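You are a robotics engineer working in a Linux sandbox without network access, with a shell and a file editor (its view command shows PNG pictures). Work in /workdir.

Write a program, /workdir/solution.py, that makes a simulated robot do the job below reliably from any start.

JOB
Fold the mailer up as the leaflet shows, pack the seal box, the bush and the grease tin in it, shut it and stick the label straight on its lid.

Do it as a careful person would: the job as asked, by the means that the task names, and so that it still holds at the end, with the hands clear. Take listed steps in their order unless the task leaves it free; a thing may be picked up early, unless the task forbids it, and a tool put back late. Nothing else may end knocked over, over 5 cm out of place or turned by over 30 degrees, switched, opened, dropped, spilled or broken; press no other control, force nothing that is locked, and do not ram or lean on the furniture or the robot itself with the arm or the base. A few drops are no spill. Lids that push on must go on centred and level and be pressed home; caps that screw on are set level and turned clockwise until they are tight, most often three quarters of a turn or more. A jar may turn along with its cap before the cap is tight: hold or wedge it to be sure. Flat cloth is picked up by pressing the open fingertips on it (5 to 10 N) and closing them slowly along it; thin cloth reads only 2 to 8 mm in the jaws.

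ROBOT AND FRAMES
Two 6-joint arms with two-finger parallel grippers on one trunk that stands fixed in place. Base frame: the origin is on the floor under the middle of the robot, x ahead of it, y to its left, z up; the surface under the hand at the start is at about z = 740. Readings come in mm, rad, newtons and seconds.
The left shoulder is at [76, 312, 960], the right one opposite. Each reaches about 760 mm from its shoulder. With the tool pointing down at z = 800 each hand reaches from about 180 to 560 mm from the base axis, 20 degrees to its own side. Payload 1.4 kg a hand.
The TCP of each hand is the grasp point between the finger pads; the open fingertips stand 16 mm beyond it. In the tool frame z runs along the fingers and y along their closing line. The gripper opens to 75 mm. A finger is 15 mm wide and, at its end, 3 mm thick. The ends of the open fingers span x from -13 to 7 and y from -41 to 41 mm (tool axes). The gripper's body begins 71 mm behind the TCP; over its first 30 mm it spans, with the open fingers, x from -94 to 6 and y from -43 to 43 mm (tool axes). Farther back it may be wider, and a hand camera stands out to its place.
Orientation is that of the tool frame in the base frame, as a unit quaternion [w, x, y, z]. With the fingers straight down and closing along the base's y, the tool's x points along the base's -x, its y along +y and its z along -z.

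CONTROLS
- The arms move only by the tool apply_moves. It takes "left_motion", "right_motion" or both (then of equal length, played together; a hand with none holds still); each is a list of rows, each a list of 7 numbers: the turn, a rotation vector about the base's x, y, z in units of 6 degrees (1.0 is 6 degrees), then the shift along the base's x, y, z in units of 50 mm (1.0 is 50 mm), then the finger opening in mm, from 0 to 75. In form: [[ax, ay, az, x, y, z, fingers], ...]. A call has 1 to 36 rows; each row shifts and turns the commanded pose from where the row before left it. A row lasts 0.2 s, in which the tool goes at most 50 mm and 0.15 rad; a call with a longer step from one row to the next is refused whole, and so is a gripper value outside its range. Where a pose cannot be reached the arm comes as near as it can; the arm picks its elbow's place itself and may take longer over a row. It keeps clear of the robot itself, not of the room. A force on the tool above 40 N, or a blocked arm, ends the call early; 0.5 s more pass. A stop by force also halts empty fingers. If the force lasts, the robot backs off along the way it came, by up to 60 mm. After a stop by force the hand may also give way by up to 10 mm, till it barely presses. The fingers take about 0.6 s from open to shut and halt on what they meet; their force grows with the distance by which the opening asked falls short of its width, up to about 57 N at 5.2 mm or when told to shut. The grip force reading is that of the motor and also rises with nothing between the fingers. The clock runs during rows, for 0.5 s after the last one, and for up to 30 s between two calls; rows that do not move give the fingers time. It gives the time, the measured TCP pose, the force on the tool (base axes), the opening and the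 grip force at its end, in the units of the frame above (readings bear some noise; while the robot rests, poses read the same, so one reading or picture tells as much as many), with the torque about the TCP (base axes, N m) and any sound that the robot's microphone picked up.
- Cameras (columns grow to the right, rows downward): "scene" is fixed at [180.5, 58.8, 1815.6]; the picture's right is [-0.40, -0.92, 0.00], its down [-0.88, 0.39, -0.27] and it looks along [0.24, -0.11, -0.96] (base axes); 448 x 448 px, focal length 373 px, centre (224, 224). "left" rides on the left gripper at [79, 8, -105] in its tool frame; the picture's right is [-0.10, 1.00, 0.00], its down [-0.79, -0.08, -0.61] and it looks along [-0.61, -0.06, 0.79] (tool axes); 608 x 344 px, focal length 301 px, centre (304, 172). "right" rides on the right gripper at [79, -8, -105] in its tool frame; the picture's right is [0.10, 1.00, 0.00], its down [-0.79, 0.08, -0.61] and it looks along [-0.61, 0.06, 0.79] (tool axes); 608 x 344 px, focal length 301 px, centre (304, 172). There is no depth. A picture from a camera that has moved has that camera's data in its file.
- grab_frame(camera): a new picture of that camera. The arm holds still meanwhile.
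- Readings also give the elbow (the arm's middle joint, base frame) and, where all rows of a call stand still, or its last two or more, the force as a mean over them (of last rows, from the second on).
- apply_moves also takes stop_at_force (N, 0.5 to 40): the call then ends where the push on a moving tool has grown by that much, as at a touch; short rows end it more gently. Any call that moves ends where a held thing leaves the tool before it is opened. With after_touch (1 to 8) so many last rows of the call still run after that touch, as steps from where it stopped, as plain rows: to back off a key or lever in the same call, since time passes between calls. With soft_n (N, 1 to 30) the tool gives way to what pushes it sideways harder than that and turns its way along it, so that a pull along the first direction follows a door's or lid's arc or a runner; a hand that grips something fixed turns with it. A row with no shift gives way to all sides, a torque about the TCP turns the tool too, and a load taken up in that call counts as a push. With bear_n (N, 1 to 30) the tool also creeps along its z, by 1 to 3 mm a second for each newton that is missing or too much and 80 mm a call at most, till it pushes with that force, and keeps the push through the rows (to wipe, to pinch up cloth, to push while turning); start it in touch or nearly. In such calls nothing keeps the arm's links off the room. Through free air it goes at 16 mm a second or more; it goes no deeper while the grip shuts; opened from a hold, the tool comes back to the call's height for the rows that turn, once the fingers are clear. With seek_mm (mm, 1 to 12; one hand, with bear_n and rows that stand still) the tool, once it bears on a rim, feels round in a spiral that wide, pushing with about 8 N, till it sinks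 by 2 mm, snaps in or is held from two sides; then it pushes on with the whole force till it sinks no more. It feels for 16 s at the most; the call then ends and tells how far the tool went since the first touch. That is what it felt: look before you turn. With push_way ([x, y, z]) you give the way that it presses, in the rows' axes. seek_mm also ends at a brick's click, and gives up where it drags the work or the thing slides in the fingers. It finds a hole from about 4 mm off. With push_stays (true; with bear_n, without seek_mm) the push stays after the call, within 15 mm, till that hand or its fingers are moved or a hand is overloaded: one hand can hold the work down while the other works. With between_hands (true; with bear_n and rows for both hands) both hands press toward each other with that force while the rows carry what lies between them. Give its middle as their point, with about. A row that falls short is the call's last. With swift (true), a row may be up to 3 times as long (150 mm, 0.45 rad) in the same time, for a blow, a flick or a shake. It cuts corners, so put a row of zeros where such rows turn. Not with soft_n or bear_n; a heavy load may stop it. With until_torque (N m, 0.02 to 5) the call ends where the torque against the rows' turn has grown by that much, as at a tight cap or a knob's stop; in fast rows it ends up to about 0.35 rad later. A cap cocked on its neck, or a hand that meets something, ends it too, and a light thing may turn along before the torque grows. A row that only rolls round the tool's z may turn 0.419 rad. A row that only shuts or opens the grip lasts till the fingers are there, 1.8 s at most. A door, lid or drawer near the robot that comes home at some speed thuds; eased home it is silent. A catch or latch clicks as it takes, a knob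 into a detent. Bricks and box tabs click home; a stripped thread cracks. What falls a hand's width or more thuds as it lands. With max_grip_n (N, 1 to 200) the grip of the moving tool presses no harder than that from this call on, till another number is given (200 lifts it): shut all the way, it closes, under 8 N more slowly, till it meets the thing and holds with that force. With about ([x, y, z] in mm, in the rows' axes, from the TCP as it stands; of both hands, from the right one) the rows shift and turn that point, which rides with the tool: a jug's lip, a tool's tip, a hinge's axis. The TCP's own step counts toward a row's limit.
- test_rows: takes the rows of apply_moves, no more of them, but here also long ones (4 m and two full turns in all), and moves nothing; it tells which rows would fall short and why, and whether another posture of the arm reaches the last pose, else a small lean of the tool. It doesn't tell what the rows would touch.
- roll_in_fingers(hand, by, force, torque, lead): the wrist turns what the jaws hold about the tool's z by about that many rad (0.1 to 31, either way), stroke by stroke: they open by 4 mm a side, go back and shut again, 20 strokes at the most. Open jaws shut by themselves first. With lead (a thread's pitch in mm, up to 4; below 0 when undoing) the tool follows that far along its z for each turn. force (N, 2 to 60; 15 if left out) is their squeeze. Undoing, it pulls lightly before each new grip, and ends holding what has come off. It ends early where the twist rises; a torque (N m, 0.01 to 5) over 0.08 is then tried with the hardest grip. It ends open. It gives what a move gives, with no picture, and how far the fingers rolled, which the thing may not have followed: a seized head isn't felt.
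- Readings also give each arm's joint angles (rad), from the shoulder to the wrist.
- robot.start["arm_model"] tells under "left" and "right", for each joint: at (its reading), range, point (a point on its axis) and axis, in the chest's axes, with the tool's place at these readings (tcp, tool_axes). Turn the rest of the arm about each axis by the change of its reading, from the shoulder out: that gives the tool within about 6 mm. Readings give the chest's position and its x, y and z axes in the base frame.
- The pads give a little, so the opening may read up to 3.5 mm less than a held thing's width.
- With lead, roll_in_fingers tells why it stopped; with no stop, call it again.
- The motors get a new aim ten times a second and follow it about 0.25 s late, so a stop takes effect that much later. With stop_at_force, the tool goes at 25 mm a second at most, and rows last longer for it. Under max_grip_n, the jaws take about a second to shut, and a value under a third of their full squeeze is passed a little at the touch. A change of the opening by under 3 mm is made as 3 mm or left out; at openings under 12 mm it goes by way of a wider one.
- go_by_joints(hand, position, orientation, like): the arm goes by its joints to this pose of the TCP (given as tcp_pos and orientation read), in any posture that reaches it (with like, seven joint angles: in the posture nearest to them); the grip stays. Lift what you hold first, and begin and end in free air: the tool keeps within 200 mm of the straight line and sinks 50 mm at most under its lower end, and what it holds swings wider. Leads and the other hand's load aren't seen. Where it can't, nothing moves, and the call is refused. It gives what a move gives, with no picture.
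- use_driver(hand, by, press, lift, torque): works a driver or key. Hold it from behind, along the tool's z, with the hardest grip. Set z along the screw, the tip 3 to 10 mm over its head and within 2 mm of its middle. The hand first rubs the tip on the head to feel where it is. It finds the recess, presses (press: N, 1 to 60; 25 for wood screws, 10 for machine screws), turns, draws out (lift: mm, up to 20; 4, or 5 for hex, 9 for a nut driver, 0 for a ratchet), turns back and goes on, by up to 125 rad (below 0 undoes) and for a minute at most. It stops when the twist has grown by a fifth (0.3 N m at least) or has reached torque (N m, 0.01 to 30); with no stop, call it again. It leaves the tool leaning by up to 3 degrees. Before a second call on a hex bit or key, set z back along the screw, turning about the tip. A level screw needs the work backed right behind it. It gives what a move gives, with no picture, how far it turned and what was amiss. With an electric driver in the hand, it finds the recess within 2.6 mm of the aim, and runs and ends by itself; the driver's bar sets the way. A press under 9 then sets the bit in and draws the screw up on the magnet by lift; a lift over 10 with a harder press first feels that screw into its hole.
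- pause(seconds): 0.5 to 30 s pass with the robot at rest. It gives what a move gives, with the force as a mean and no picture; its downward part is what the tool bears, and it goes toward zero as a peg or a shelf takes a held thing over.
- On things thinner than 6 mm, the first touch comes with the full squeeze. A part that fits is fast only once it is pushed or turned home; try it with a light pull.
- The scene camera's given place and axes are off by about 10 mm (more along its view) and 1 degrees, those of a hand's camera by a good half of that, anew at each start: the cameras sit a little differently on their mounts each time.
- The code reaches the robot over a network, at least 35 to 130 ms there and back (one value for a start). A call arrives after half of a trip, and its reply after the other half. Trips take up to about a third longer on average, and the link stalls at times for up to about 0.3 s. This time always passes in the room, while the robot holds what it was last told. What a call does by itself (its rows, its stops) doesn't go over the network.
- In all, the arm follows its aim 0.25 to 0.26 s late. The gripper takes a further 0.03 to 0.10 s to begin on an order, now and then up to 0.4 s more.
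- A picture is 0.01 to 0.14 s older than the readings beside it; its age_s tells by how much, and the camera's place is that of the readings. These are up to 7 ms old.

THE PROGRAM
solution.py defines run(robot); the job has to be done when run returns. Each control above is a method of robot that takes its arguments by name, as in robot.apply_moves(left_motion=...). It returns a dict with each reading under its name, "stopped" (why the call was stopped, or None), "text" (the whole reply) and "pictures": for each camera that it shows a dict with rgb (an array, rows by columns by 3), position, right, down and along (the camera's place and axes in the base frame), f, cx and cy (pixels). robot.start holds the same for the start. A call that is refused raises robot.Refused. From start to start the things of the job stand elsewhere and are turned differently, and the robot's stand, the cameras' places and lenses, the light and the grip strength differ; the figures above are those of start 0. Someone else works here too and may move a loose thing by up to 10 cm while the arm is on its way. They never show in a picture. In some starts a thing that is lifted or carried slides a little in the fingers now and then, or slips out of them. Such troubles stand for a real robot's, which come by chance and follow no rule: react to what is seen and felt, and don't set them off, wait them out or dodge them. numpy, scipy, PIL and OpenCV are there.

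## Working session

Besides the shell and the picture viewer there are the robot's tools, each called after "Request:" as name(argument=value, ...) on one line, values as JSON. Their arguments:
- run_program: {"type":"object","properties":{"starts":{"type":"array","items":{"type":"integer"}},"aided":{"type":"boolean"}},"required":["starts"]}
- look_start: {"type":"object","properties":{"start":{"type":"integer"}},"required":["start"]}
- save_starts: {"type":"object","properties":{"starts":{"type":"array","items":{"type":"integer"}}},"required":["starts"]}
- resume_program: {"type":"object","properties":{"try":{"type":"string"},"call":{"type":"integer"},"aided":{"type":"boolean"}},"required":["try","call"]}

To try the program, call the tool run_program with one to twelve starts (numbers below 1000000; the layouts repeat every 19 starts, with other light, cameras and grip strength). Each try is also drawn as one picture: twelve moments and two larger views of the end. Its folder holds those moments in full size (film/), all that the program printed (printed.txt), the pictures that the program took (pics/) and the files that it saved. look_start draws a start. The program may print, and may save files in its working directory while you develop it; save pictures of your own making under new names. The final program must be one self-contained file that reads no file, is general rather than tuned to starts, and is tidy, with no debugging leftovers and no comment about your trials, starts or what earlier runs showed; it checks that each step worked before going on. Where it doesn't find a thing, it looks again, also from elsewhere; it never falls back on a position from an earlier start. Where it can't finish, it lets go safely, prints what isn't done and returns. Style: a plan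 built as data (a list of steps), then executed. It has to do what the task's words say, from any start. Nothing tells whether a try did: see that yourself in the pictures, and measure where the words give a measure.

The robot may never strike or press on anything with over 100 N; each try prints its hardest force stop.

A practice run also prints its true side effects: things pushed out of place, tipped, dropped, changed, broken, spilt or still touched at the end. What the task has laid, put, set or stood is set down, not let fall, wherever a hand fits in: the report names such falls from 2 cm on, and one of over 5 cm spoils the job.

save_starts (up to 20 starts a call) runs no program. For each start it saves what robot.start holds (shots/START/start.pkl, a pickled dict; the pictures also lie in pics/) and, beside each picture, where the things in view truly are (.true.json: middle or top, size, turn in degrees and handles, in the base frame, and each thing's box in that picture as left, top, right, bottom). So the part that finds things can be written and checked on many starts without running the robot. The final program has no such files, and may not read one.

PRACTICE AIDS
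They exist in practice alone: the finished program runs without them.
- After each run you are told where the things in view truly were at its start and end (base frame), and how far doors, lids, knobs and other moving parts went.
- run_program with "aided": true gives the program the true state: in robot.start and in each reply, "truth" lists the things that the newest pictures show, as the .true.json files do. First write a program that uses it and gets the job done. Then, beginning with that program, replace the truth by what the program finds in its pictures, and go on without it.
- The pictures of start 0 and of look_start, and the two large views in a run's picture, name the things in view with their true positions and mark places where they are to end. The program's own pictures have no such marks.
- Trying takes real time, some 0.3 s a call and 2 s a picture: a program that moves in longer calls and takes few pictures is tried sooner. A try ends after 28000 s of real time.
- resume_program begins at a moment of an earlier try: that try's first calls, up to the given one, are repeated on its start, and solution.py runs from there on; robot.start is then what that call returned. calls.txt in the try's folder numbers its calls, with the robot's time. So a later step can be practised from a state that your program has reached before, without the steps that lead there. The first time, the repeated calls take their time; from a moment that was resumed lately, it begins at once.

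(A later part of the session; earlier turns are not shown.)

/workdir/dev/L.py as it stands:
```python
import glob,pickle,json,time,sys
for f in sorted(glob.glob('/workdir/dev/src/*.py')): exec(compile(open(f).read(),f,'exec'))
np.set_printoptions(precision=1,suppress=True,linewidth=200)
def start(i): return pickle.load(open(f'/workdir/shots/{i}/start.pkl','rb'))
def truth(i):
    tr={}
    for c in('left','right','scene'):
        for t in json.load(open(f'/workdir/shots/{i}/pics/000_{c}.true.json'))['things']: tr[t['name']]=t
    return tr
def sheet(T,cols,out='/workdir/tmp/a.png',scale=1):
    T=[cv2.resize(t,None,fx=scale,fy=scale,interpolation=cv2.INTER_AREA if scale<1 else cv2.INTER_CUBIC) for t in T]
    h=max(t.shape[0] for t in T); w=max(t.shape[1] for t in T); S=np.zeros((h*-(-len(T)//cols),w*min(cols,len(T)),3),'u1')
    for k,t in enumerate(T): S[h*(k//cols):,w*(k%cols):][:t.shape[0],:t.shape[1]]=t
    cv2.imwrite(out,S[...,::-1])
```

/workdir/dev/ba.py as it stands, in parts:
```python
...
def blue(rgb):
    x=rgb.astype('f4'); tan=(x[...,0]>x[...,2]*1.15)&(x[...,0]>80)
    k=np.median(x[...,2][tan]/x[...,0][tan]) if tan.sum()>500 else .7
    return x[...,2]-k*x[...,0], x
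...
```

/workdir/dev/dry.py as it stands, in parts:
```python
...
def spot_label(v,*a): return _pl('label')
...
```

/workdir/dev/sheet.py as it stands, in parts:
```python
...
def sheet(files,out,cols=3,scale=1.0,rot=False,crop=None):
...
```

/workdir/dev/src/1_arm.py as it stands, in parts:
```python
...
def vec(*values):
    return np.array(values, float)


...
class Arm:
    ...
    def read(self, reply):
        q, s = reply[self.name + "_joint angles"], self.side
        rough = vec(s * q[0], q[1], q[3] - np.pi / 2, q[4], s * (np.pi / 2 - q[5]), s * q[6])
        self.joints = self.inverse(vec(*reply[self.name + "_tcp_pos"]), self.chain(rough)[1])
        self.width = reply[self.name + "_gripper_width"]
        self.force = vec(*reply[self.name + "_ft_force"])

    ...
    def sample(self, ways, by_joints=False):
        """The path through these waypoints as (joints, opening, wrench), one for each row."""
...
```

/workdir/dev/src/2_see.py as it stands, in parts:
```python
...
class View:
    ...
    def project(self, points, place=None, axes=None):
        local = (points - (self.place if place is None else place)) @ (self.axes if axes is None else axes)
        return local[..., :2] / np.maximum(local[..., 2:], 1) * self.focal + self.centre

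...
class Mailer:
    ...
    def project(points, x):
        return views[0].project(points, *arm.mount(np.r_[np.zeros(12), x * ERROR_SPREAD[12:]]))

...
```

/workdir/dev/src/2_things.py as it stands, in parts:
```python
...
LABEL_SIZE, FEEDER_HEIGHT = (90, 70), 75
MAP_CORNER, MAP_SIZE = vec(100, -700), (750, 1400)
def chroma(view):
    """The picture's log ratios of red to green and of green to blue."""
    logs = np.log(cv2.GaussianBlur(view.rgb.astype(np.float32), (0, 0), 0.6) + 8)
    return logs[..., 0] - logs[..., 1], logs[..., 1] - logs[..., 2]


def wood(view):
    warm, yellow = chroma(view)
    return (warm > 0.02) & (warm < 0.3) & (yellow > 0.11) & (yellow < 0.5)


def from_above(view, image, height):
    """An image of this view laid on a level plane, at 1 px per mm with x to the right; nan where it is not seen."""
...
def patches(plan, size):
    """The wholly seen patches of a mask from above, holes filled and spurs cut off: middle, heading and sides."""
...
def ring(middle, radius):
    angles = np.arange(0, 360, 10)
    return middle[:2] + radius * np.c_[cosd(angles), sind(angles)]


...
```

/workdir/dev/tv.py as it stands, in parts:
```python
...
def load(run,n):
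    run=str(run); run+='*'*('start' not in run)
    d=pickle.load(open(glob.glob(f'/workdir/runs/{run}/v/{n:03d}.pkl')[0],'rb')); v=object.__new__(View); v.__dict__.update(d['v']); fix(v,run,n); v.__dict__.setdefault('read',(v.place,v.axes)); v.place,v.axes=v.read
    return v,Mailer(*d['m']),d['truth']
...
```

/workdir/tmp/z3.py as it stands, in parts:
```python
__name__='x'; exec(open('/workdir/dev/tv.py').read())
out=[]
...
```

Request:
run_program(starts=[2,4,6,8,11,13,14,16], aided=true)

```text
start 2: the program ran to its end; ended at 180 s after 97 calls; force stops 0; side effects: none; picture: runs/066_start2/film.png
truly, at the start (base frame, mm): mailer middle [431.0, 134.0, 741.0], turned -86.0 degrees; seal box middle [308.0, 402.0, 748.0], turned -155.0 degrees; mailer inside top [435.0, 135.0, 743.0], turned -86.0 degrees; bush middle [572.0, 328.0, 749.0], turned 164.0 degrees; grease tin middle [525.0, 404.0, 749.0], turned -95.0 degrees; label middle [466.0, -234.0, 815.0], turned -88.0 degrees; mailer left front ear middle [341.0, 239.0, 741.0], turned to -0.0 degrees (shut 90.0, open 0.0); mailer right front ear middle [357.0, 18.0, 741.0], turned to -0.0 degrees (shut 90.0, open 0.0); mailer left inner wall middle [417.0, 320.0, 741.0], turned to 0.0 degrees (shut 90.0, open 0.0); mailer left wall top middle [420.0, 287.0, 741.0], turned to 0.0 degrees (shut 90.0, open 0.0); mailer left outer wall middle [422.0, 255.0, 741.0], turned to -0.0 degrees (shut 90.0, open 0.0); mailer front wall middle [348.0, 128.0, 741.0], turned to 0.0 degrees (shut 90.0, open 0.0); mailer right outer wall middle [440.0, 14.0, 741.0], turned to -0.0 degrees (shut 90.0, open 0.0); mailer right wall top middle [442.0, -19.0, 741.0], turned to 0.0 degrees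 (shut 90.0, open 0.0); mailer right inner wall middle [445.0, -51.0, 741.0], turned to 0.0 degrees (shut 90.0, open 0.0); mailer left back ear middle [505.0, 251.0, 741.0], turned to 0.0 degrees (shut 90.0, open 0.0)
truly, at the end (base frame, mm): mailer middle [431.0, 134.0, 741.0], turned -85.0 degrees; seal box middle [308.0, 402.0, 748.0], turned -155.0 degrees; mailer inside top [435.0, 134.0, 743.0], turned -85.0 degrees; bush middle [572.0, 328.0, 749.0], turned 164.0 degrees; grease tin middle [525.0, 404.0, 749.0], turned -95.0 degrees; label middle [432.0, 110.0, 743.0], turned -91.0 degrees; mailer right outer wall middle [441.0, 14.0, 742.0], turned to 0.3 degrees (shut 90.0, open 0.0); mailer back wall middle [514.0, 141.0, 742.0], turned to 0.0 degrees (shut 90.0, open 0.0); mailer front wall middle [348.0, 127.0, 742.0], turned to 0.0 degrees (shut 90.0, open 0.0); mailer right back ear middle [522.0, 30.0, 742.0], turned to 0.2 degrees (shut 90.0, open 0.0); mailer right front ear middle [358.0, 16.0, 742.0], turned to 0.2 degrees (shut 90.0, open 0.0); mailer right wall top middle [443.0, -19.0, 742.0], turned to -0.0 degrees (shut 90.0, open 0.0); mailer right inner wall middle [446.0, -51.0, 742.0], turned to -0.0 degrees (shut 90.0, open 0.0); mailer left outer wall middle [421.0, 254.0, 742.0], turned to 0.0 degrees (shut 90.0, open 0.0); mailer lid middle [596.0, 147.0, 742.0], turned to -0.0 degrees (shut 90.0, open 0.0); mailer left back ear middle [504.0, 251.0, 742.0], turned to 0.0 degrees (shut 90.0, open 0.0)
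truly, parts that move: mailer left front ear turns from 90 (shut) to 0 (open) degrees: -0 at the start, -0 to -0 on the way, 0 at the end; mailer right front ear turns from 90 (shut) to 0 (open) degrees: -0 at the start, -0 to 0.2 on the way, 0.2 at the end; mailer left inner wall turns from 90 (shut) to 0 (open) degrees: 0 at the start, 0 to 0 on the way, -0 at the end; mailer left wall top turns from 90 (shut) to 0 (open) degrees: 0 at the start, 0 to 0 on the way, -0 at the end; mailer left outer wall turns from 90 (shut) to 0 (open) degrees: -0 at the start, -0 to -0 on the way, 0 at the end; mailer front wall turns from 90 (shut) to 0 (open) degrees: 0 at the start, 0 to 0 on the way, 0 at the end; mailer right outer wall turns from 90 (shut) to 0 (open) degrees: -0 at the start, -0 to 0.3 on the way, 0.3 at the end; mailer right wall top turns from 90 (shut) to 0 (open) degrees: 0 at the start, 0 to 0 on the way, -0 at the end

start 4: the program ran to its end; ended at 101 s after 56 calls; force stops 0; side effects: none; picture: runs/066_start4/film.png
truly, at the start (base frame, mm): mailer middle [431.0, 57.0, 741.0], turned -80.0 degrees; seal box middle [625.0, 282.0, 748.0], turned -85.0 degrees; mailer inside top [435.0, 58.0, 743.0], turned -80.0 degrees; bush middle [502.0, 363.0, 749.0], turned -80.0 degrees; grease tin middle [606.0, 395.0, 749.0], turned 91.0 degrees; label middle [601.0, -332.0, 815.0], turned -90.0 degrees; mailer left inner wall middle [398.0, 240.0, 741.0], turned to 0.0 degrees (shut 90.0, open 0.0); mailer left wall top middle [403.0, 208.0, 741.0], turned to 0.0 degrees (shut 90.0, open 0.0); mailer right front ear middle [371.0, -67.0, 741.0], turned to -0.0 degrees (shut 90.0, open 0.0); mailer left outer wall middle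 [409.0, 176.0, 741.0], turned to -0.0 degrees (shut 90.0, open 0.0); mailer front wall middle [350.0, 42.0, 741.0], turned to 0.0 degrees (shut 90.0, open 0.0); mailer left front ear middle [330.0, 151.0, 741.0], turned to -0.0 degrees (shut 90.0, open 0.0); mailer left back ear middle [492.0, 181.0, 741.0], turned to 0.0 degrees (shut 90.0, open 0.0); mailer right outer wall middle [453.0, -61.0, 741.0], turned to -0.0 degrees (shut 90.0, open 0.0); mailer right wall top middle [459.0, -94.0, 741.0], turned to 0.0 degrees (shut 90.0, open 0.0); mailer right inner wall middle [465.0, -125.0, 741.0], turned to 0.0 degrees (shut 90.0, open 0.0)
truly, at the end (base frame, mm): mailer middle [431.0, 57.0, 741.0], turned -80.0 degrees; seal box middle [625.0, 282.0, 748.0], turned -85.0 degrees; mailer inside top [435.0, 58.0, 743.0], turned -80.0 degrees; bush middle [502.0, 363.0, 749.0], turned -80.0 degrees; grease tin middle [606.0, 395.0, 749.0], turned 91.0 degrees; label middle [601.0, -332.0, 815.0], turned -90.0 degrees; mailer right front ear middle [371.0, -67.0, 741.0], turned to -0.0 degrees (shut 90.0, open 0.0); mailer left inner wall middle [398.0, 240.0, 741.0], turned to 0.0 degrees (shut 90.0, open 0.0); mailer left wall top middle [403.0, 208.0, 741.0], turned to 0.0 degrees (shut 90.0, open 0.0); mailer front wall middle [350.0, 42.0, 741.0], turned to 0.0 degrees (shut 90.0, open 0.0); mailer right wall top middle [459.0, -94.0, 741.0], turned to 0.0 degrees (shut 90.0, open 0.0); mailer right inner wall middle [465.0, -125.0, 741.0], turned to 0.0 degrees (shut 90.0, open 0.0); mailer left front ear middle [330.0, 151.0, 741.0], turned to -0.0 degrees (shut 90.0, open 0.0); mailer right outer wall middle [453.0, -61.0, 741.0], turned to -0.0 degrees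 (shut 90.0, open 0.0); mailer left outer wall middle [409.0, 176.0, 741.0], turned to -0.0 degrees (shut 90.0, open 0.0); mailer left back ear middle [492.0, 181.0, 741.0], turned to 0.0 degrees (shut 90.0, open 0.0)
truly, parts that move: mailer left inner wall turns from 90 (shut) to 0 (open) degrees: 0 at the start, 0 to 0 on the way, 0 at the end; mailer left wall top turns from 90 (shut) to 0 (open) degrees: 0 at the start, 0 to 0 on the way, 0 at the end; mailer right front ear turns from 90 (shut) to 0 (open) degrees: -0 at the start, -0 to -0 on the way, -0 at the end; mailer left outer wall turns from 90 (shut) to 0 (open) degrees: -0 at the start, -0 to -0 on the way, -0 at the end; mailer front wall turns from 90 (shut) to 0 (open) degrees: 0 at the start, 0 to 0 on the way, 0 at the end; mailer left front ear turns from 90 (shut) to 0 (open) degrees: -0 at the start, -0 to -0 on the way, -0 at the end; mailer left back ear turns from 90 (shut) to 0 (open) degrees: 0 at the start, 0 to 0 on the way, 0 at the end; mailer right outer wall turns from 90 (shut) to 0 (open) degrees: -0 at the start, -0 to -0 on the way, -0 at the end

start 6: the program ran to its end; ended at 111 s after 63 calls; force stops 0; side effects: pk label is still touched; picture: runs/066_start6/film.png
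truly, at the start (base frame, mm): mailer middle [253.0, -95.0, 741.0], turned -60.0 degrees; seal box middle [448.0, 298.0, 748.0], turned 79.0 degrees; mailer inside top [257.0, -93.0, 743.0], turned -60.0 degrees; bush middle [199.0, 301.0, 749.0], turned -67.0 degrees; grease tin middle [327.0, 217.0, 749.0], turned -26.0 degrees; label middle [356.0, -367.0, 815.0], turned -59.0 degrees; mailer back wall middle [326.0, -53.0, 741.0], turned to -0.0 degrees (shut 90.0, open 0.0); mailer right back ear middle [380.0, -151.0, 741.0], turned to 0.0 degrees (shut 90.0, open 0.0); mailer right outer wall middle [313.0, -199.0, 741.0], turned to -0.0 degrees (shut 90.0, open 0.0); mailer right wall top middle [329.0, -228.0, 741.0], turned to 0.0 degrees (shut 90.0, open 0.0); mailer front wall middle [181.0, -136.0, 741.0], turned to 0.0 degrees (shut 90.0, open 0.0); mailer right front ear middle [237.0, -232.0, 741.0], turned to -0.0 degrees (shut 90.0, open 0.0); mailer right inner wall middle [345.0, -256.0, 741.0], turned to 0.0 degrees (shut 90.0, open 0.0); mailer right lid wing middle [447.0, -100.0, 741.0], turned to 0.0 degrees (shut 90.0, open 0.0); mailer lid middle [397.0, -13.0, 741.0], turned to -0.0 degrees (shut 90.0, open 0.0); mailer left back ear middle [270.0, 43.0, 741.0], turned to 0.0 degrees (shut 90.0, open 0.0)
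truly, at the end (base frame, mm): mailer middle [253.0, -95.0, 741.0], turned -60.0 degrees; seal box middle [448.0, 298.0, 748.0], turned 79.0 degrees; mailer inside top [257.0, -93.0, 743.0], turned -60.0 degrees; bush middle [199.0, 301.0, 749.0], turned -67.0 degrees; grease tin middle [327.0, 217.0, 749.0], turned -26.0 degrees; label middle [356.0, -365.0, 860.0], turned -54.0 degrees; label feeder middle [388.0, -348.0, 777.0], turned -59.0 degrees; mailer right inner wall middle [345.0, -256.0, 741.0], turned to 0.0 degrees (shut 90.0, open 0.0); mailer right wall top middle [329.0, -228.0, 741.0], turned to 0.0 degrees (shut 90.0, open 0.0); mailer right front ear middle [237.0, -232.0, 741.0], turned to -0.0 degrees (shut 90.0, open 0.0); mailer right outer wall middle [313.0, -199.0, 741.0], turned to -0.0 degrees (shut 90.0, open 0.0); mailer right back ear middle [380.0, -151.0, 741.0], turned to 0.0 degrees (shut 90.0, open 0.0); mailer front wall middle [181.0, -136.0, 741.0], turned to 0.0 degrees (shut 90.0, open 0.0); mailer right lid wing middle [447.0, -100.0, 741.0], turned to 0.0 degrees (shut 90.0, open 0.0); mailer left lid wing middle [347.0, 75.0, 741.0], turned to 0.0 degrees (shut 90.0, open 0.0); mailer back wall middle [326.0, -53.0, 741.0], turned to -0.0 degrees (shut 90.0, open 0.0)
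truly, parts that move: mailer back wall turns from 90 (shut) to 0 (open) degrees: -0 at the start, -0 to -0 on the way, -0 at the end; mailer right back ear turns from 90 (shut) to 0 (open) degrees: 0 at the start, 0 to 0 on the way, 0 at the end; mailer right outer wall turns from 90 (shut) to 0 (open) degrees: -0 at the start, -0 to -0 on the way, -0 at the end; mailer right wall top turns from 90 (shut) to 0 (open) degrees: 0 at the start, 0 to 0 on the way, 0 at the end; mailer front wall turns from 90 (shut) to 0 (open) degrees: 0 at the start, 0 to 0 on the way, 0 at the end; mailer right front ear turns from 90 (shut) to 0 (open) degrees: -0 at the start, -0 to -0 on the way, -0 at the end; mailer right inner wall turns from 90 (shut) to 0 (open) degrees: 0 at the start, 0 to 0 on the way, 0 at the end; mailer right lid wing turns from 90 (shut) to 0 (open) degrees: 0 at the start, 0 to 0 on the way, 0 at the end

start 8: the program ran to its end; ended at 112 s after 61 calls; force stops 0; side effects: pk label is still touched; picture: runs/066_start8/film.png
truly, at the start (base frame, mm): mailer middle [282.0, 119.0, 741.0], turned -96.0 degrees; seal box middle [435.0, 537.0, 748.0], turned -89.0 degrees; mailer inside top [286.0, 119.0, 743.0], turned -96.0 degrees; bush middle [368.0, 341.0, 749.0], turned 152.0 degrees; grease tin middle [270.0, 404.0, 749.0], turned -149.0 degrees; label middle [490.0, -146.0, 815.0], turned -89.0 degrees; mailer left inner wall middle [300.0, 304.0, 741.0], turned to 0.0 degrees (shut 90.0, open 0.0); mailer left wall top middle [297.0, 272.0, 741.0], turned to 0.0 degrees (shut 90.0, open 0.0); mailer left front ear middle [211.0, 238.0, 741.0], turned to -0.0 degrees (shut 90.0, open 0.0); mailer right outer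 wall middle [270.0, -1.0, 741.0], turned to -0.0 degrees (shut 90.0, open 0.0); mailer left outer wall middle [293.0, 239.0, 741.0], turned to -0.0 degrees (shut 90.0, open 0.0); mailer right wall top middle [267.0, -33.0, 741.0], turned to 0.0 degrees (shut 90.0, open 0.0); mailer right inner wall middle [264.0, -65.0, 741.0], turned to 0.0 degrees (shut 90.0, open 0.0); mailer right back ear middle [353.0, 1.0, 741.0], turned to 0.0 degrees (shut 90.0, open 0.0); mailer right front ear middle [189.0, 17.0, 741.0], turned to -0.0 degrees (shut 90.0, open 0.0); mailer left back ear middle [374.0, 222.0, 741.0], turned to 0.0 degrees (shut 90.0, open 0.0)
truly, at the end (base frame, mm): mailer middle [282.0, 119.0, 741.0], turned -96.0 degrees; seal box middle [435.0, 537.0, 748.0], turned -89.0 degrees; mailer inside top [286.0, 119.0, 743.0], turned -96.0 degrees; bush middle [368.0, 341.0, 749.0], turned 152.0 degrees; grease tin middle [270.0, 404.0, 749.0], turned -149.0 degrees; label middle [498.0, -143.0, 859.0], turned -88.0 degrees; label feeder middle [528.0, -146.0, 777.0], turned -89.0 degrees; mailer right lid wing middle [437.0, 3.0, 741.0], turned to 0.0 degrees (shut 90.0, open 0.0); mailer left inner wall middle [300.0, 304.0, 741.0], turned to 0.0 degrees (shut 90.0, open 0.0); mailer right back ear middle [353.0, 1.0, 741.0], turned to 0.0 degrees (shut 90.0, open 0.0); mailer left wall top middle [297.0, 272.0, 741.0], turned to 0.0 degrees (shut 90.0, open 0.0); mailer left outer wall middle [293.0, 239.0, 741.0], turned to -0.0 degrees (shut 90.0, open 0.0); mailer right inner wall middle [264.0, -65.0, 741.0], turned to 0.0 degrees (shut 90.0, open 0.0); mailer right wall top middle [267.0, -33.0, 741.0], turned to 0.0 degrees (shut 90.0, open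 0.0); mailer left front ear middle [211.0, 238.0, 741.0], turned to -0.0 degrees (shut 90.0, open 0.0); mailer left back ear middle [374.0, 222.0, 741.0], turned to 0.0 degrees (shut 90.0, open 0.0)
truly, parts that move: mailer left inner wall turns from 90 (shut) to 0 (open) degrees: 0 at the start, 0 to 0 on the way, 0 at the end; mailer left wall top turns from 90 (shut) to 0 (open) degrees: 0 at the start, 0 to 0 on the way, 0 at the end; mailer left front ear turns from 90 (shut) to 0 (open) degrees: -0 at the start, -0 to -0 on the way, -0 at the end; mailer right outer wall turns from 90 (shut) to 0 (open) degrees: -0 at the start, -0 to -0 on the way, -0 at the end; mailer left outer wall turns from 90 (shut) to 0 (open) degrees: -0 at the start, -0 to -0 on the way, -0 at the end; mailer right wall top turns from 90 (shut) to 0 (open) degrees: 0 at the start, 0 to 0 on the way, 0 at the end; mailer right inner wall turns from 90 (shut) to 0 (open) degrees: 0 at the start, 0 to 0 on the way, 0 at the end; mailer right back ear turns from 90 (shut) to 0 (open) degrees: 0 at the start, 0 to 0 on the way, 0 at the end

start 11: the program ran to its end; ended at 85 s after 49 calls; force stops 0; side effects: none; picture: runs/066_start11/film.png
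truly, at the start (base frame, mm): mailer middle [315.0, -137.0, 741.0], turned -127.0 degrees; seal box middle [242.0, 83.0, 748.0], turned -127.0 degrees; mailer inside top [319.0, -140.0, 743.0], turned -127.0 degrees; bush middle [480.0, 334.0, 749.0], turned -163.0 degrees; grease tin middle [254.0, 175.0, 749.0], turned 35.0 degrees; label middle [412.0, -445.0, 815.0], turned -55.0 degrees; mailer left front ear middle [317.0, 1.0, 741.0], turned to -0.0 degrees (shut 90.0, open 0.0); mailer right outer wall middle [242.0, -233.0, 741.0], turned to -0.0 degrees (shut 90.0, open 0.0); mailer right wall top middle [223.0, -259.0, 741.0], turned to 0.0 degrees (shut 90.0, open 0.0); mailer right back ear middle [314.0, -275.0, 741.0], turned to 0.0 degrees (shut 90.0, open 0.0); mailer right front ear middle [183.0, -176.0, 741.0], turned to -0.0 degrees (shut 90.0, open 0.0); mailer back wall middle [382.0, -188.0, 741.0], turned to -0.0 degrees (shut 90.0, open 0.0); mailer front wall middle [249.0, -87.0, 741.0], turned to 0.0 degrees (shut 90.0, open 0.0); mailer right inner wall middle [203.0, -285.0, 741.0], turned to 0.0 degrees (shut 90.0, open 0.0); mailer left outer wall middle [388.0, -41.0, 741.0], turned to -0.0 degrees (shut 90.0, open 0.0); mailer left wall top middle [408.0, -15.0, 741.0], turned to 0.0 degrees (shut 90.0, open 0.0)
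truly, at the end (base frame, mm): mailer middle [315.0, -137.0, 741.0], turned -127.0 degrees; seal box middle [242.0, 83.0, 748.0], turned -127.0 degrees; mailer inside top [319.0, -140.0, 743.0], turned -127.0 degrees; bush middle [480.0, 334.0, 749.0], turned -163.0 degrees; grease tin middle [254.0, 175.0, 749.0], turned 35.0 degrees; label middle [412.0, -445.0, 815.0], turned -55.0 degrees; mailer right back ear middle [314.0, -275.0, 741.0], turned to 0.0 degrees (shut 90.0, open 0.0); label feeder middle [443.0, -423.0, 777.0], turned -55.0 degrees; mailer right lid wing middle [386.0, -318.0, 741.0], turned to 0.0 degrees (shut 90.0, open 0.0); mailer right inner wall middle [203.0, -285.0, 741.0], turned to 0.0 degrees (shut 90.0, open 0.0); mailer right wall top middle [223.0, -259.0, 741.0], turned to 0.0 degrees (shut 90.0, open 0.0); mailer right outer wall middle [242.0, -233.0, 741.0], turned to -0.0 degrees (shut 90.0, open 0.0); mailer lid middle [447.0, -237.0, 741.0], turned to -0.0 degrees (shut 90.0, open 0.0); mailer back wall middle [382.0, -188.0, 741.0], turned to -0.0 degrees (shut 90.0, open 0.0); mailer right front ear middle [183.0, -176.0, 741.0], turned to -0.0 degrees (shut 90.0, open 0.0); mailer tuck flap middle [509.0, -285.0, 741.0], turned to -0.0 degrees (shut 90.0, open 0.0)
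truly, parts that move: mailer left front ear turns from 90 (shut) to 0 (open) degrees: -0 at the start, -0 to -0 on the way, -0 at the end; mailer right outer wall turns from 90 (shut) to 0 (open) degrees: -0 at the start, -0 to -0 on the way, -0 at the end; mailer right wall top turns from 90 (shut) to 0 (open) degrees: 0 at the start, 0 to 0 on the way, 0 at the end; mailer right back ear turns from 90 (shut) to 0 (open) degrees: 0 at the start, 0 to 0 on the way, 0 at the end; mailer right front ear turns from 90 (shut) to 0 (open) degrees: -0 at the start, -0 to -0 on the way, -0 at the end; mailer back wall turns from 90 (shut) to 0 (open) degrees: -0 at the start, -0 to -0 on the way, -0 at the end; mailer front wall turns from 90 (shut) to 0 (open) degrees: 0 at the start, 0 to 0 on the way, 0 at the end; mailer right inner wall turns from 90 (shut) to 0 (open) degrees: 0 at the start, 0 to 0 on the way, 0 at the end

start 13: the program ran to its end; ended at 101 s after 56 calls; force stops 0; side effects: none; picture: runs/066_start13/film.png
truly, at the start (base frame, mm): mailer middle [260.0, 97.0, 741.0], turned -83.0 degrees; seal box middle [537.0, 340.0, 748.0], turned -95.0 degrees; mailer inside top [263.0, 97.0, 743.0], turned -83.0 degrees; bush middle [351.0, 343.0, 749.0], turned 130.0 degrees; grease tin middle [421.0, 273.0, 749.0], turned -163.0 degrees; label middle [384.0, -376.0, 815.0], turned -127.0 degrees; mailer right outer wall middle [274.0, -23.0, 741.0], turned to -0.0 degrees (shut 90.0, open 0.0); mailer right wall top middle [278.0, -55.0, 741.0], turned to 0.0 degrees (shut 90.0, open 0.0); mailer right inner wall middle [282.0, -87.0, 741.0], turned to 0.0 degrees (shut 90.0, open 0.0); mailer right front ear middle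 [192.0, -23.0, 741.0], turned to -0.0 degrees (shut 90.0, open 0.0); mailer right back ear middle [355.0, -3.0, 741.0], turned to 0.0 degrees (shut 90.0, open 0.0); mailer left inner wall middle [237.0, 281.0, 741.0], turned to 0.0 degrees (shut 90.0, open 0.0); mailer left back ear middle [327.0, 217.0, 741.0], turned to 0.0 degrees (shut 90.0, open 0.0); mailer left wall top middle [241.0, 249.0, 741.0], turned to 0.0 degrees (shut 90.0, open 0.0); mailer front wall middle [177.0, 87.0, 741.0], turned to 0.0 degrees (shut 90.0, open 0.0); mailer left lid wing middle [412.0, 218.0, 741.0], turned to 0.0 degrees (shut 90.0, open 0.0)
truly, at the end (base frame, mm): mailer middle [260.0, 97.0, 741.0], turned -83.0 degrees; seal box middle [537.0, 340.0, 748.0], turned -95.0 degrees; mailer inside top [263.0, 97.0, 743.0], turned -83.0 degrees; bush middle [351.0, 343.0, 749.0], turned 130.0 degrees; grease tin middle [421.0, 273.0, 749.0], turned -163.0 degrees; label middle [384.0, -376.0, 815.0], turned -127.0 degrees; label feeder middle [415.0, -399.0, 777.0], turned -127.0 degrees; mailer left inner wall middle [237.0, 281.0, 741.0], turned to 0.0 degrees (shut 90.0, open 0.0); mailer left wall top middle [241.0, 249.0, 741.0], turned to 0.0 degrees (shut 90.0, open 0.0); mailer left back ear middle [327.0, 217.0, 741.0], turned to 0.0 degrees (shut 90.0, open 0.0); mailer left outer wall middle [245.0, 217.0, 741.0], turned to -0.0 degrees (shut 90.0, open 0.0); mailer left lid wing middle [412.0, 218.0, 741.0], turned to 0.0 degrees (shut 90.0, open 0.0); mailer left front ear middle [164.0, 197.0, 741.0], turned to -0.0 degrees (shut 90.0, open 0.0); mailer back wall middle [343.0, 107.0, 741.0], turned to -0.0 degrees (shut 90.0, open 0.0); mailer right inner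 wall middle [282.0, -87.0, 741.0], turned to 0.0 degrees (shut 90.0, open 0.0); mailer lid middle [424.0, 117.0, 741.0], turned to -0.0 degrees (shut 90.0, open 0.0)
truly, parts that move: mailer right outer wall turns from 90 (shut) to 0 (open) degrees: -0 at the start, -0 to -0 on the way, -0 at the end; mailer right wall top turns from 90 (shut) to 0 (open) degrees: 0 at the start, 0 to 0 on the way, 0 at the end; mailer right inner wall turns from 90 (shut) to 0 (open) degrees: 0 at the start, 0 to 0 on the way, 0 at the end; mailer right front ear turns from 90 (shut) to 0 (open) degrees: -0 at the start, -0 to -0 on the way, -0 at the end; mailer right back ear turns from 90 (shut) to 0 (open) degrees: 0 at the start, 0 to 0 on the way, 0 at the end; mailer left inner wall turns from 90 (shut) to 0 (open) degrees: 0 at the start, 0 to 0 on the way, 0 at the end; mailer left back ear turns from 90 (shut) to 0 (open) degrees: 0 at the start, 0 to 0 on the way, 0 at the end; mailer left wall top turns from 90 (shut) to 0 (open) degrees: 0 at the start, 0 to 0 on the way, 0 at the end

start 14: the program ran to its end; ended at 110 s after 61 calls; force stops 0; side effects: pk label is still touched; picture: runs/066_start14/film.png
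truly, at the start (base frame, mm): mailer middle [286.0, -100.0, 741.0], turned -92.0 degrees; seal box middle [438.0, 207.0, 748.0], turned 50.0 degrees; mailer inside top [290.0, -100.0, 743.0], turned -92.0 degrees; bush middle [397.0, 126.0, 749.0], turned 22.0 degrees; grease tin middle [444.0, 299.0, 749.0], turned 107.0 degrees; label middle [319.0, -447.0, 815.0], turned -61.0 degrees; mailer left inner wall middle [293.0, 86.0, 741.0], turned to 0.0 degrees (shut 90.0, open 0.0); mailer left wall top middle [292.0, 53.0, 741.0], turned to 0.0 degrees (shut 90.0, open 0.0); mailer left outer wall middle [290.0, 21.0, 741.0], turned to -0.0 degrees (shut 90.0, open 0.0); mailer left back ear middle [372.0, 8.0, 741.0], turned to 0.0 degrees (shut 90.0, open 0.0); mailer left front ear middle [208.0, 14.0, 741.0], turned to -0.0 degrees (shut 90.0, open 0.0); mailer left lid wing middle [456.0, -4.0, 741.0], turned to 0.0 degrees (shut 90.0, open 0.0); mailer back wall middle [370.0, -103.0, 741.0], turned to -0.0 degrees (shut 90.0, open 0.0); mailer right outer wall middle [282.0, -220.0, 741.0], turned to -0.0 degrees (shut 90.0, open 0.0); mailer right back ear middle [365.0, -214.0, 741.0], turned to 0.0 degrees (shut 90.0, open 0.0); mailer front wall middle [203.0, -97.0, 741.0], turned to 0.0 degrees (shut 90.0, open 0.0)
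truly, at the end (base frame, mm): mailer middle [286.0, -100.0, 741.0], turned -92.0 degrees; seal box middle [438.0, 207.0, 748.0], turned 50.0 degrees; mailer inside top [290.0, -100.0, 743.0], turned -92.0 degrees; bush middle [397.0, 126.0, 749.0], turned 22.0 degrees; grease tin middle [444.0, 299.0, 749.0], turned 107.0 degrees; label middle [322.0, -443.0, 863.0], turned -60.0 degrees; label feeder middle [352.0, -428.0, 777.0], turned -61.0 degrees; mailer right inner wall middle [280.0, -285.0, 741.0], turned to 0.0 degrees (shut 90.0, open 0.0); mailer right wall top middle [281.0, -253.0, 741.0], turned to 0.0 degrees (shut 90.0, open 0.0); mailer right outer wall middle [282.0, -220.0, 741.0], turned to -0.0 degrees (shut 90.0, open 0.0); mailer right back ear middle [365.0, -214.0, 741.0], turned to 0.0 degrees (shut 90.0, open 0.0); mailer right front ear middle [200.0, -208.0, 741.0], turned to -0.0 degrees (shut 90.0, open 0.0); mailer right lid wing middle [449.0, -207.0, 741.0], turned to 0.0 degrees (shut 90.0, open 0.0); mailer left inner wall middle [293.0, 86.0, 741.0], turned to 0.0 degrees (shut 90.0, open 0.0); mailer left wall top middle [292.0, 53.0, 741.0], turned to 0.0 degrees (shut 90.0, open 0.0); mailer back wall middle [370.0, -103.0, 741.0], turned to -0.0 degrees (shut 90.0, open 0.0)
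truly, parts that move: mailer left inner wall turns from 90 (shut) to 0 (open) degrees: 0 at the start, 0 to 0 on the way, 0 at the end; mailer left wall top turns from 90 (shut) to 0 (open) degrees: 0 at the start, 0 to 0 on the way, 0 at the end; mailer left outer wall turns from 90 (shut) to 0 (open) degrees: -0 at the start, -0 to -0 on the way, -0 at the end; mailer left back ear turns from 90 (shut) to 0 (open) degrees: 0 at the start, 0 to 0 on the way, 0 at the end; mailer left front ear turns from 90 (shut) to 0 (open) degrees: -0 at the start, -0 to -0 on the way, -0 at the end; mailer left lid wing turns from 90 (shut) to 0 (open) degrees: 0 at the start, 0 to 0 on the way, 0 at the end; mailer back wall turns from 90 (shut) to 0 (open) degrees: -0 at the start, -0 to -0 on the way, -0 at the end; mailer right outer wall turns from 90 (shut) to 0 (open) degrees: -0 at the start, -0 to -0 on the way, -0 at the end

start 16: the program ran to its end; ended at 87 s after 49 calls; force stops 0; side effects: none; picture: runs/066_start16/film.png
truly, at the start (base frame, mm): mailer middle [354.0, -152.0, 741.0], turned -96.0 degrees; seal box middle [394.0, 276.0, 748.0], turned -49.0 degrees; mailer inside top [358.0, -152.0, 743.0], turned -96.0 degrees; bush middle [493.0, 115.0, 749.0], turned 159.0 degrees; grease tin middle [631.0, 136.0, 749.0], turned 51.0 degrees; label middle [343.0, -451.0, 815.0], turned -109.0 degrees; mailer right outer wall middle [341.0, -272.0, 741.0], turned to -0.0 degrees (shut 90.0, open 0.0); mailer right front ear middle [260.0, -254.0, 741.0], turned to -0.0 degrees (shut 90.0, open 0.0); mailer right wall top middle [338.0, -304.0, 741.0], turned to 0.0 degrees (shut 90.0, open 0.0); mailer front wall middle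 [271.0, -143.0, 741.0], turned to 0.0 degrees (shut 90.0, open 0.0); mailer right inner wall middle [334.0, -337.0, 741.0], turned to 0.0 degrees (shut 90.0, open 0.0); mailer right back ear middle [424.0, -271.0, 741.0], turned to 0.0 degrees (shut 90.0, open 0.0); mailer back wall middle [437.0, -161.0, 741.0], turned to -0.0 degrees (shut 90.0, open 0.0); mailer right lid wing middle [508.0, -270.0, 741.0], turned to 0.0 degrees (shut 90.0, open 0.0); mailer left front ear middle [284.0, -33.0, 741.0], turned to -0.0 degrees (shut 90.0, open 0.0); mailer left outer wall middle [366.0, -32.0, 741.0], turned to -0.0 degrees (shut 90.0, open 0.0)
truly, at the end (base frame, mm): mailer middle [354.0, -152.0, 741.0], turned -96.0 degrees; seal box middle [394.0, 276.0, 748.0], turned -49.0 degrees; mailer inside top [358.0, -152.0, 743.0], turned -96.0 degrees; bush middle [493.0, 115.0, 749.0], turned 159.0 degrees; grease tin middle [631.0, 136.0, 749.0], turned 51.0 degrees; label middle [343.0, -451.0, 815.0], turned -109.0 degrees; mailer right inner wall middle [334.0, -337.0, 741.0], turned to 0.0 degrees (shut 90.0, open 0.0); label feeder middle [379.0, -464.0, 777.0], turned -109.0 degrees; mailer right wall top middle [338.0, -304.0, 741.0], turned to 0.0 degrees (shut 90.0, open 0.0); mailer right outer wall middle [341.0, -272.0, 741.0], turned to -0.0 degrees (shut 90.0, open 0.0); mailer right front ear middle [260.0, -254.0, 741.0], turned to -0.0 degrees (shut 90.0, open 0.0); mailer right back ear middle [424.0, -271.0, 741.0], turned to 0.0 degrees (shut 90.0, open 0.0); mailer front wall middle [271.0, -143.0, 741.0], turned to 0.0 degrees (shut 90.0, open 0.0); mailer right lid wing middle [508.0, -270.0, 741.0], turned to 0.0 degrees (shut 90.0,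 open 0.0); mailer back wall middle [437.0, -161.0, 741.0], turned to -0.0 degrees (shut 90.0, open 0.0); mailer lid middle [518.0, -169.0, 741.0], turned to -0.0 degrees (shut 90.0, open 0.0)
truly, parts that move: mailer right outer wall turns from 90 (shut) to 0 (open) degrees: -0 at the start, -0 to -0 on the way, -0 at the end; mailer right front ear turns from 90 (shut) to 0 (open) degrees: -0 at the start, -0 to -0 on the way, -0 at the end; mailer right wall top turns from 90 (shut) to 0 (open) degrees: 0 at the start, 0 to 0 on the way, 0 at the end; mailer front wall turns from 90 (shut) to 0 (open) degrees: 0 at the start, 0 to 0 on the way, 0 at the end; mailer right inner wall turns from 90 (shut) to 0 (open) degrees: 0 at the start, 0 to 0 on the way, 0 at the end; mailer right back ear turns from 90 (shut) to 0 (open) degrees: 0 at the start, 0 to 0 on the way, 0 at the end; mailer back wall turns from 90 (shut) to 0 (open) degrees: -0 at the start, -0 to -0 on the way, -0 at the end; mailer right lid wing turns from 90 (shut) to 0 (open) degrees: 0 at the start, 0 to 0 on the way, 0 at the end
```

```bash
cd /workdir; for r in runs/066*; do echo $r; sed -E -e "s/'//g" -e 's/  +/ /g; s/array//g; s/np.float64//g' $r/log.txt | grep -v "^== .*\(calibrated\|mapped\)" | cut -c1-200 | awk 'NR<22'; done
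```

```text
runs/066_start11
 49 pose [ 312.6 -141. -127.4] -truth [-2.4 -4. -0.4] {}
 File "solution.py", line 1741, in look_round raise Trouble(f"the {missing[0]} is not to be seen") <run_path>.Trouble: the label is not to be seen 
runs/066_start13
 49 pose [257.7 105.1 -81. ] -truth [-2.3 8.1 2. ] {}
edge [ -9.2 137.3] {l: ([11.2, 23.8, 1.8]), sb: ([-10.4, 16.1, 182.4]), gt: ([-11.2, 19.7, 298. ]), b: ([-10.3, 8.9, -40. ])}
 File "solution.py", line 1657, in look_at_label raise Trouble("the label is not on its feeder") <run_path>.Trouble: the label is not on its feeder 
runs/066_start14
 49 pose [296.4 -97.3 -91.7] -truth [10.4 2.7 0.3] {}
edge [ -1.2 180.7] {l: ([10.3, 0.6, 0.4]), sb: ([-0. , 12.6, 0.2]), gt: ([-0.6, 9.9, 28. ]), b: ([3.7, 5.2, 4.6])}
((15.0), -1, 67)
61 taken tip [358.9 19.5 137.4] w 0.3 box [286.0, -100.0] -92.0 label [341.5 47.9 123. ] 32.0 29 [100. 145.]
== call 61 t=109 taken
runs/066_start16
 49 pose [ 363.5 -151.1 -95.7] -truth [9.5 0.9 0.3] {}
 File "solution.py", line 1741, in look_round raise Trouble(f"the {missing[0]} is not to be seen") <run_path>.Trouble: the label is not to be seen 
runs/066_start2
 49 pose [446.5 129.3 -86.8] -truth [15.5 -4.7 -0.8] {}
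edge [ 2.9 231.7] {l: ([ -3.7, -15.2, -0.4]), sb: ([ 14.3, -2.7, 179.4]), gt: ([ 15.2, -10.2, 140. ]), b: ([ 17.1, -8.4, -102.3])}
((-15.0), 1, 70)
63 taken tip [374.1 -21.7 133.6] w 0.3 box [431.0, 134.0] -86.0 label [371.9 14.1 121. ] -4.0 28 [ 99. 143.]
== call 63 t=121 taken
65 tip [ 22.9 -11.6 100.5] w 0.3 box [431.0, 134.0] -86.0 label [23.3 18.4 77. ] -4.0 41 [ 44. 109.]
67 tip [ 24.2 -12.8 72.9] w 0.3 box [431.0, 134.0] -86.0 label [25.3 17.3 48. ] -5.0 41 [16. 80.]
69 tip [ 24.4 -12.8 72.4] w 0.3 box [431.0, 134.0] -86.0 label [25.3 17.3 48. ] -5.0 41 [16. 80.]
fit_label (([ 7.8, -1.3, -0.6]), (0.546875))
72 tip [ 22.1 -19. 69.5] w 0.3 box [431.0, 134.0] -86.0 label [23.9 12.4 45. ] -5.0 41 [13. 77.]
74 tip [ 18.2 -37.1 17.1] w 0.3 box [432.0, 135.0] -86.0 label [25.1 1.2 14. ] -5.0 6 [ 3. 25.]
76 tip [ 18.3 -37.3 16.7] w 0.3 box [431.0, 134.0] -85.0 label [24.3 1.9 14. ] -6.0 5 [ 3. 24.]
78 tip [ 15.1 -53.5 68.6] w 15.9 box [431.0, 134.0] -85.0 label [24. -1.1 4. ] -6.0 0 [3. 5.]
80 tip [ 14. -53.6 70.3] w 15.9 box [431.0, 134.0] -85.0 label [24. -1.1 4. ] -6.0 0 [3. 5.]
82 tip [ 14. -53.7 70.3] w 15.9 box [431.0, 134.0] -85.0 label [24. -1.1 4. ] -6.0 0 [3. 5.]
84 tip [ 502. -182.5 188.2] w 0.0 box [431.0, 134.0] -85.0 label [24. -1.1 4. ] -6.0 0 [3. 5.]
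86 tip [ 500.6 -184.2 189.3] w 0.0 box [431.0, 134.0] -85.0 label [24. -1.1 4. ] -6.0 0 [3. 5.]
88 tip [ 500.8 -184.3 189.3] w 0.0 box [431.0, 134.0] -85.0 label [24. -1.1 4. ] -6.0 0 [3. 5.]
91 tip [ 500.7 -184.3 189.3] w 0.0 box [431.0, 134.0] -85.0 label [24. -1.1 3. ] -6.0 0 [3. 4.]
94 tip [ 500.7 -184.3 189.3] w 0.0 box [431.0, 134.0] -85.0 label [24. -1.1 3. ] -6.0 0 [3. 4.]
96 tip [ 500.7 -184.3 189.3] w 0.0 box [431.0, 134.0] -85.0 label [24. -1.1 3. ] -6.0 0 [3. 4.]
runs/066_start4
 49 pose [437.3 66.9 -78. ] -truth [6.3 9.9 2. ] {}
edge [ -2.2 271.9] {l: ([-370. , 189.1, -90. ]), sb: ([ -2. , 20. , 180.9]), gt: ([-11.3, 5.5, 31.3]), b: ([ -5.3, 9.7, 108.3])}
 File "solution.py", line 1657, in look_at_label raise Trouble("the label is not on its feeder") <run_path>.Trouble: the label is not on its feeder 
runs/066_start6
 49 pose [247. -87.1 -58.6] -truth [-6. 7.9 1.4] {}
edge [ -0.8 102.2] {l: ([-5. , 3.3, 1.7]), sb: ([-18.3, 18.5, 1.1]), gt: ([-16.9, 14.9, 161. ]), b: ([-17. , 12.8, 157. ])}
((22.5), -1, 58)
63 taken tip [283.7 -71.3 137. ] w 0.4 box [253.0, -95.0] -60.0 label [285.3 -45.8 120. ] 6.0 36 [ 90. 151.]
== call 63 t=111 taken
runs/066_start8
 49 pose [280.9 117.8 -96.5] -truth [-1.1 -1.2 -0.5] {}
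edge [ 1.2 172.1] {l: ([ -8.5, -13.6, -1. ]), sb: ([ 3.5, 1. , 179. ]), gt: ([ 3.3, 0.7, 194. ]), b: ([-5.7, 5.6, 1.4])}
((0.0), 1, 73)
61 taken tip [247.4 210.3 133.5] w 0.2 box [282.0, 119.0] -96.0 label [238. 242.2 119. ] 8.0 25 [101. 137.]
== call 61 t=112 taken
```

```bash
cd /workdir; cat > tmp/l2.py <<'E'
__name__='x'; exec(open('/workdir/dev/tv.py').read())
import os
out=[]
for s in (11,16,13,4):
    run=f'066_start{s}'; t=truth(s)['label']; r=[]
    for f in sorted(glob.glob(f'/workdir/runs/{run}/v/*_right.png')):
        n=int(os.path.basename(f)[:3]); v=load(run,n)[0]; p=v.project(vec(*t['centre'])); q=spot_label([v])
        if q is not None: r.append((n,(q-(*t['centre'][:2],t['yaw'])).round()))
        if 0<p[0]<608 and 0<p[1]<344 and (n<14 or n>49) and s!=4: out.append(cv2.putText(v.rgb[::-1,::-1].copy(),f'{s}/{n} {q is not None}',(5,25),0,.9,(255,255,0),2))
    print(s,r)
sheet(out[:16],4,scale=.5)
E
python3 tmp/l2.py
```

```text
11 []
16 []
13 []
4 [(19, array([-390.,  181.,  -90.]))]
```

View /workdir/tmp/a.png

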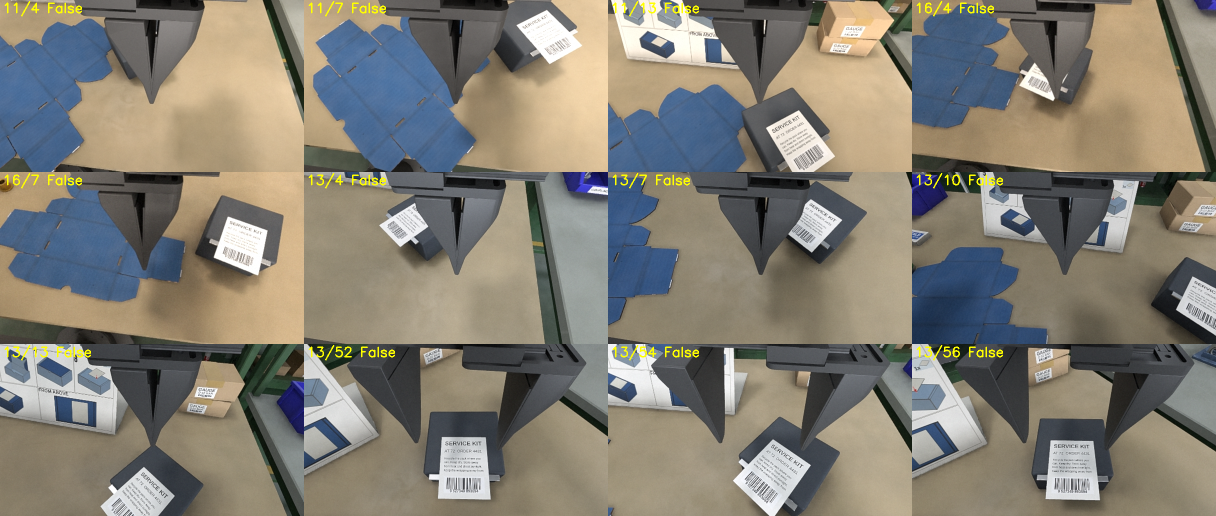

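```bash
cd /workdir; cat > tmp/l3.py <<'E'
__name__='x'; exec(open('/workdir/dev/tv.py').read())
out=[]
for s,n in((11,7),(16,7),(13,52),(4,13),(4,19),(2,52),(8,52),(6,52),(14,52)):
    v=load(f'066_start{s}',n)[0]; t=truth(s)['label']; c=vec(*t['centre'][:2])+((-390,181) if n==19 else 0)
    (warm,yellow),blue=chroma(v),v.rgb[...,2]; level=np.median(blue[wood(v)])
    A=lambda im:from_above(v,im,75); i,j=(c-MAP_CORNER).astype(int); cr=lambda a:a[j-90:j+90,max(0,i-80):i+120]
    b=cr(A(blue)); w=b>np.nanpercentile(b,90)
    inner=(np.abs(yellow)<.11)&(np.abs(warm)<.13)&(blue>level)
    print(s,n,'level',level,'paper',np.median(b[w]),np.median(cr(A(warm))[w]).round(2),np.median(cr(A(yellow))[w]).round(2),'wood',np.median(warm[wood(v)]).round(2),np.median(yellow[wood(v)]).round(2),[(p[2].round(),np.nanmean(sample(A(v.rgb[...,0]<.8*level),ring(p[0],65)-MAP_CORNER,0)).round(2)) for p in patches(A(inner),LABEL_SIZE)])
    out+=[np.nan_to_num(np.dstack([cr(A(v.rgb[...,k])) for k in range(3)])).astype('u1'),np.nan_to_num(np.dstack([cr(A(inner)),cr(A(v.rgb[...,0]<.8*level)),np.isnan(b)])*255).astype('u1')]
sheet(out,6)
E
python3 tmp/l3.py
```

```text
11 7 level 135.0 paper 254.75 0.0 0.0 wood 0.13 0.23 []
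16 7 level 118.0 paper 254.41504 0.0 0.0 wood 0.15 0.25 [(array([85., 72.]), np.float64(0.32))]
13 52 level 110.0 paper 227.04297 -0.01 -0.01 wood 0.07 0.17 [(array([91., 74.]), np.float64(0.34))]
4 13 level 112.0 paper 137.73828 0.03 0.04 wood 0.15 0.27 []
4 19 level 98.0 paper 149.5039 0.03 0.09 wood 0.15 0.28 [(array([74., 56.]), np.float64(0.49))]
2 52 level 149.0 paper 253.9502 0.0 0.0 wood 0.14 0.23 [(array([89., 72.]), np.float64(0.42))]
8 52 level 101.0 paper 229.35742 0.02 0.02 wood 0.12 0.22 [(array([72., 41.]), np.float64(0.13))]
6 52 level 103.0 paper 216.39404 0.06 0.08 wood 0.17 0.29 [(array([91., 73.]), np.float64(0.43))]
14 52 level 136.0 paper 254.875 -0.0 0.0 wood 0.08 0.2 []
```

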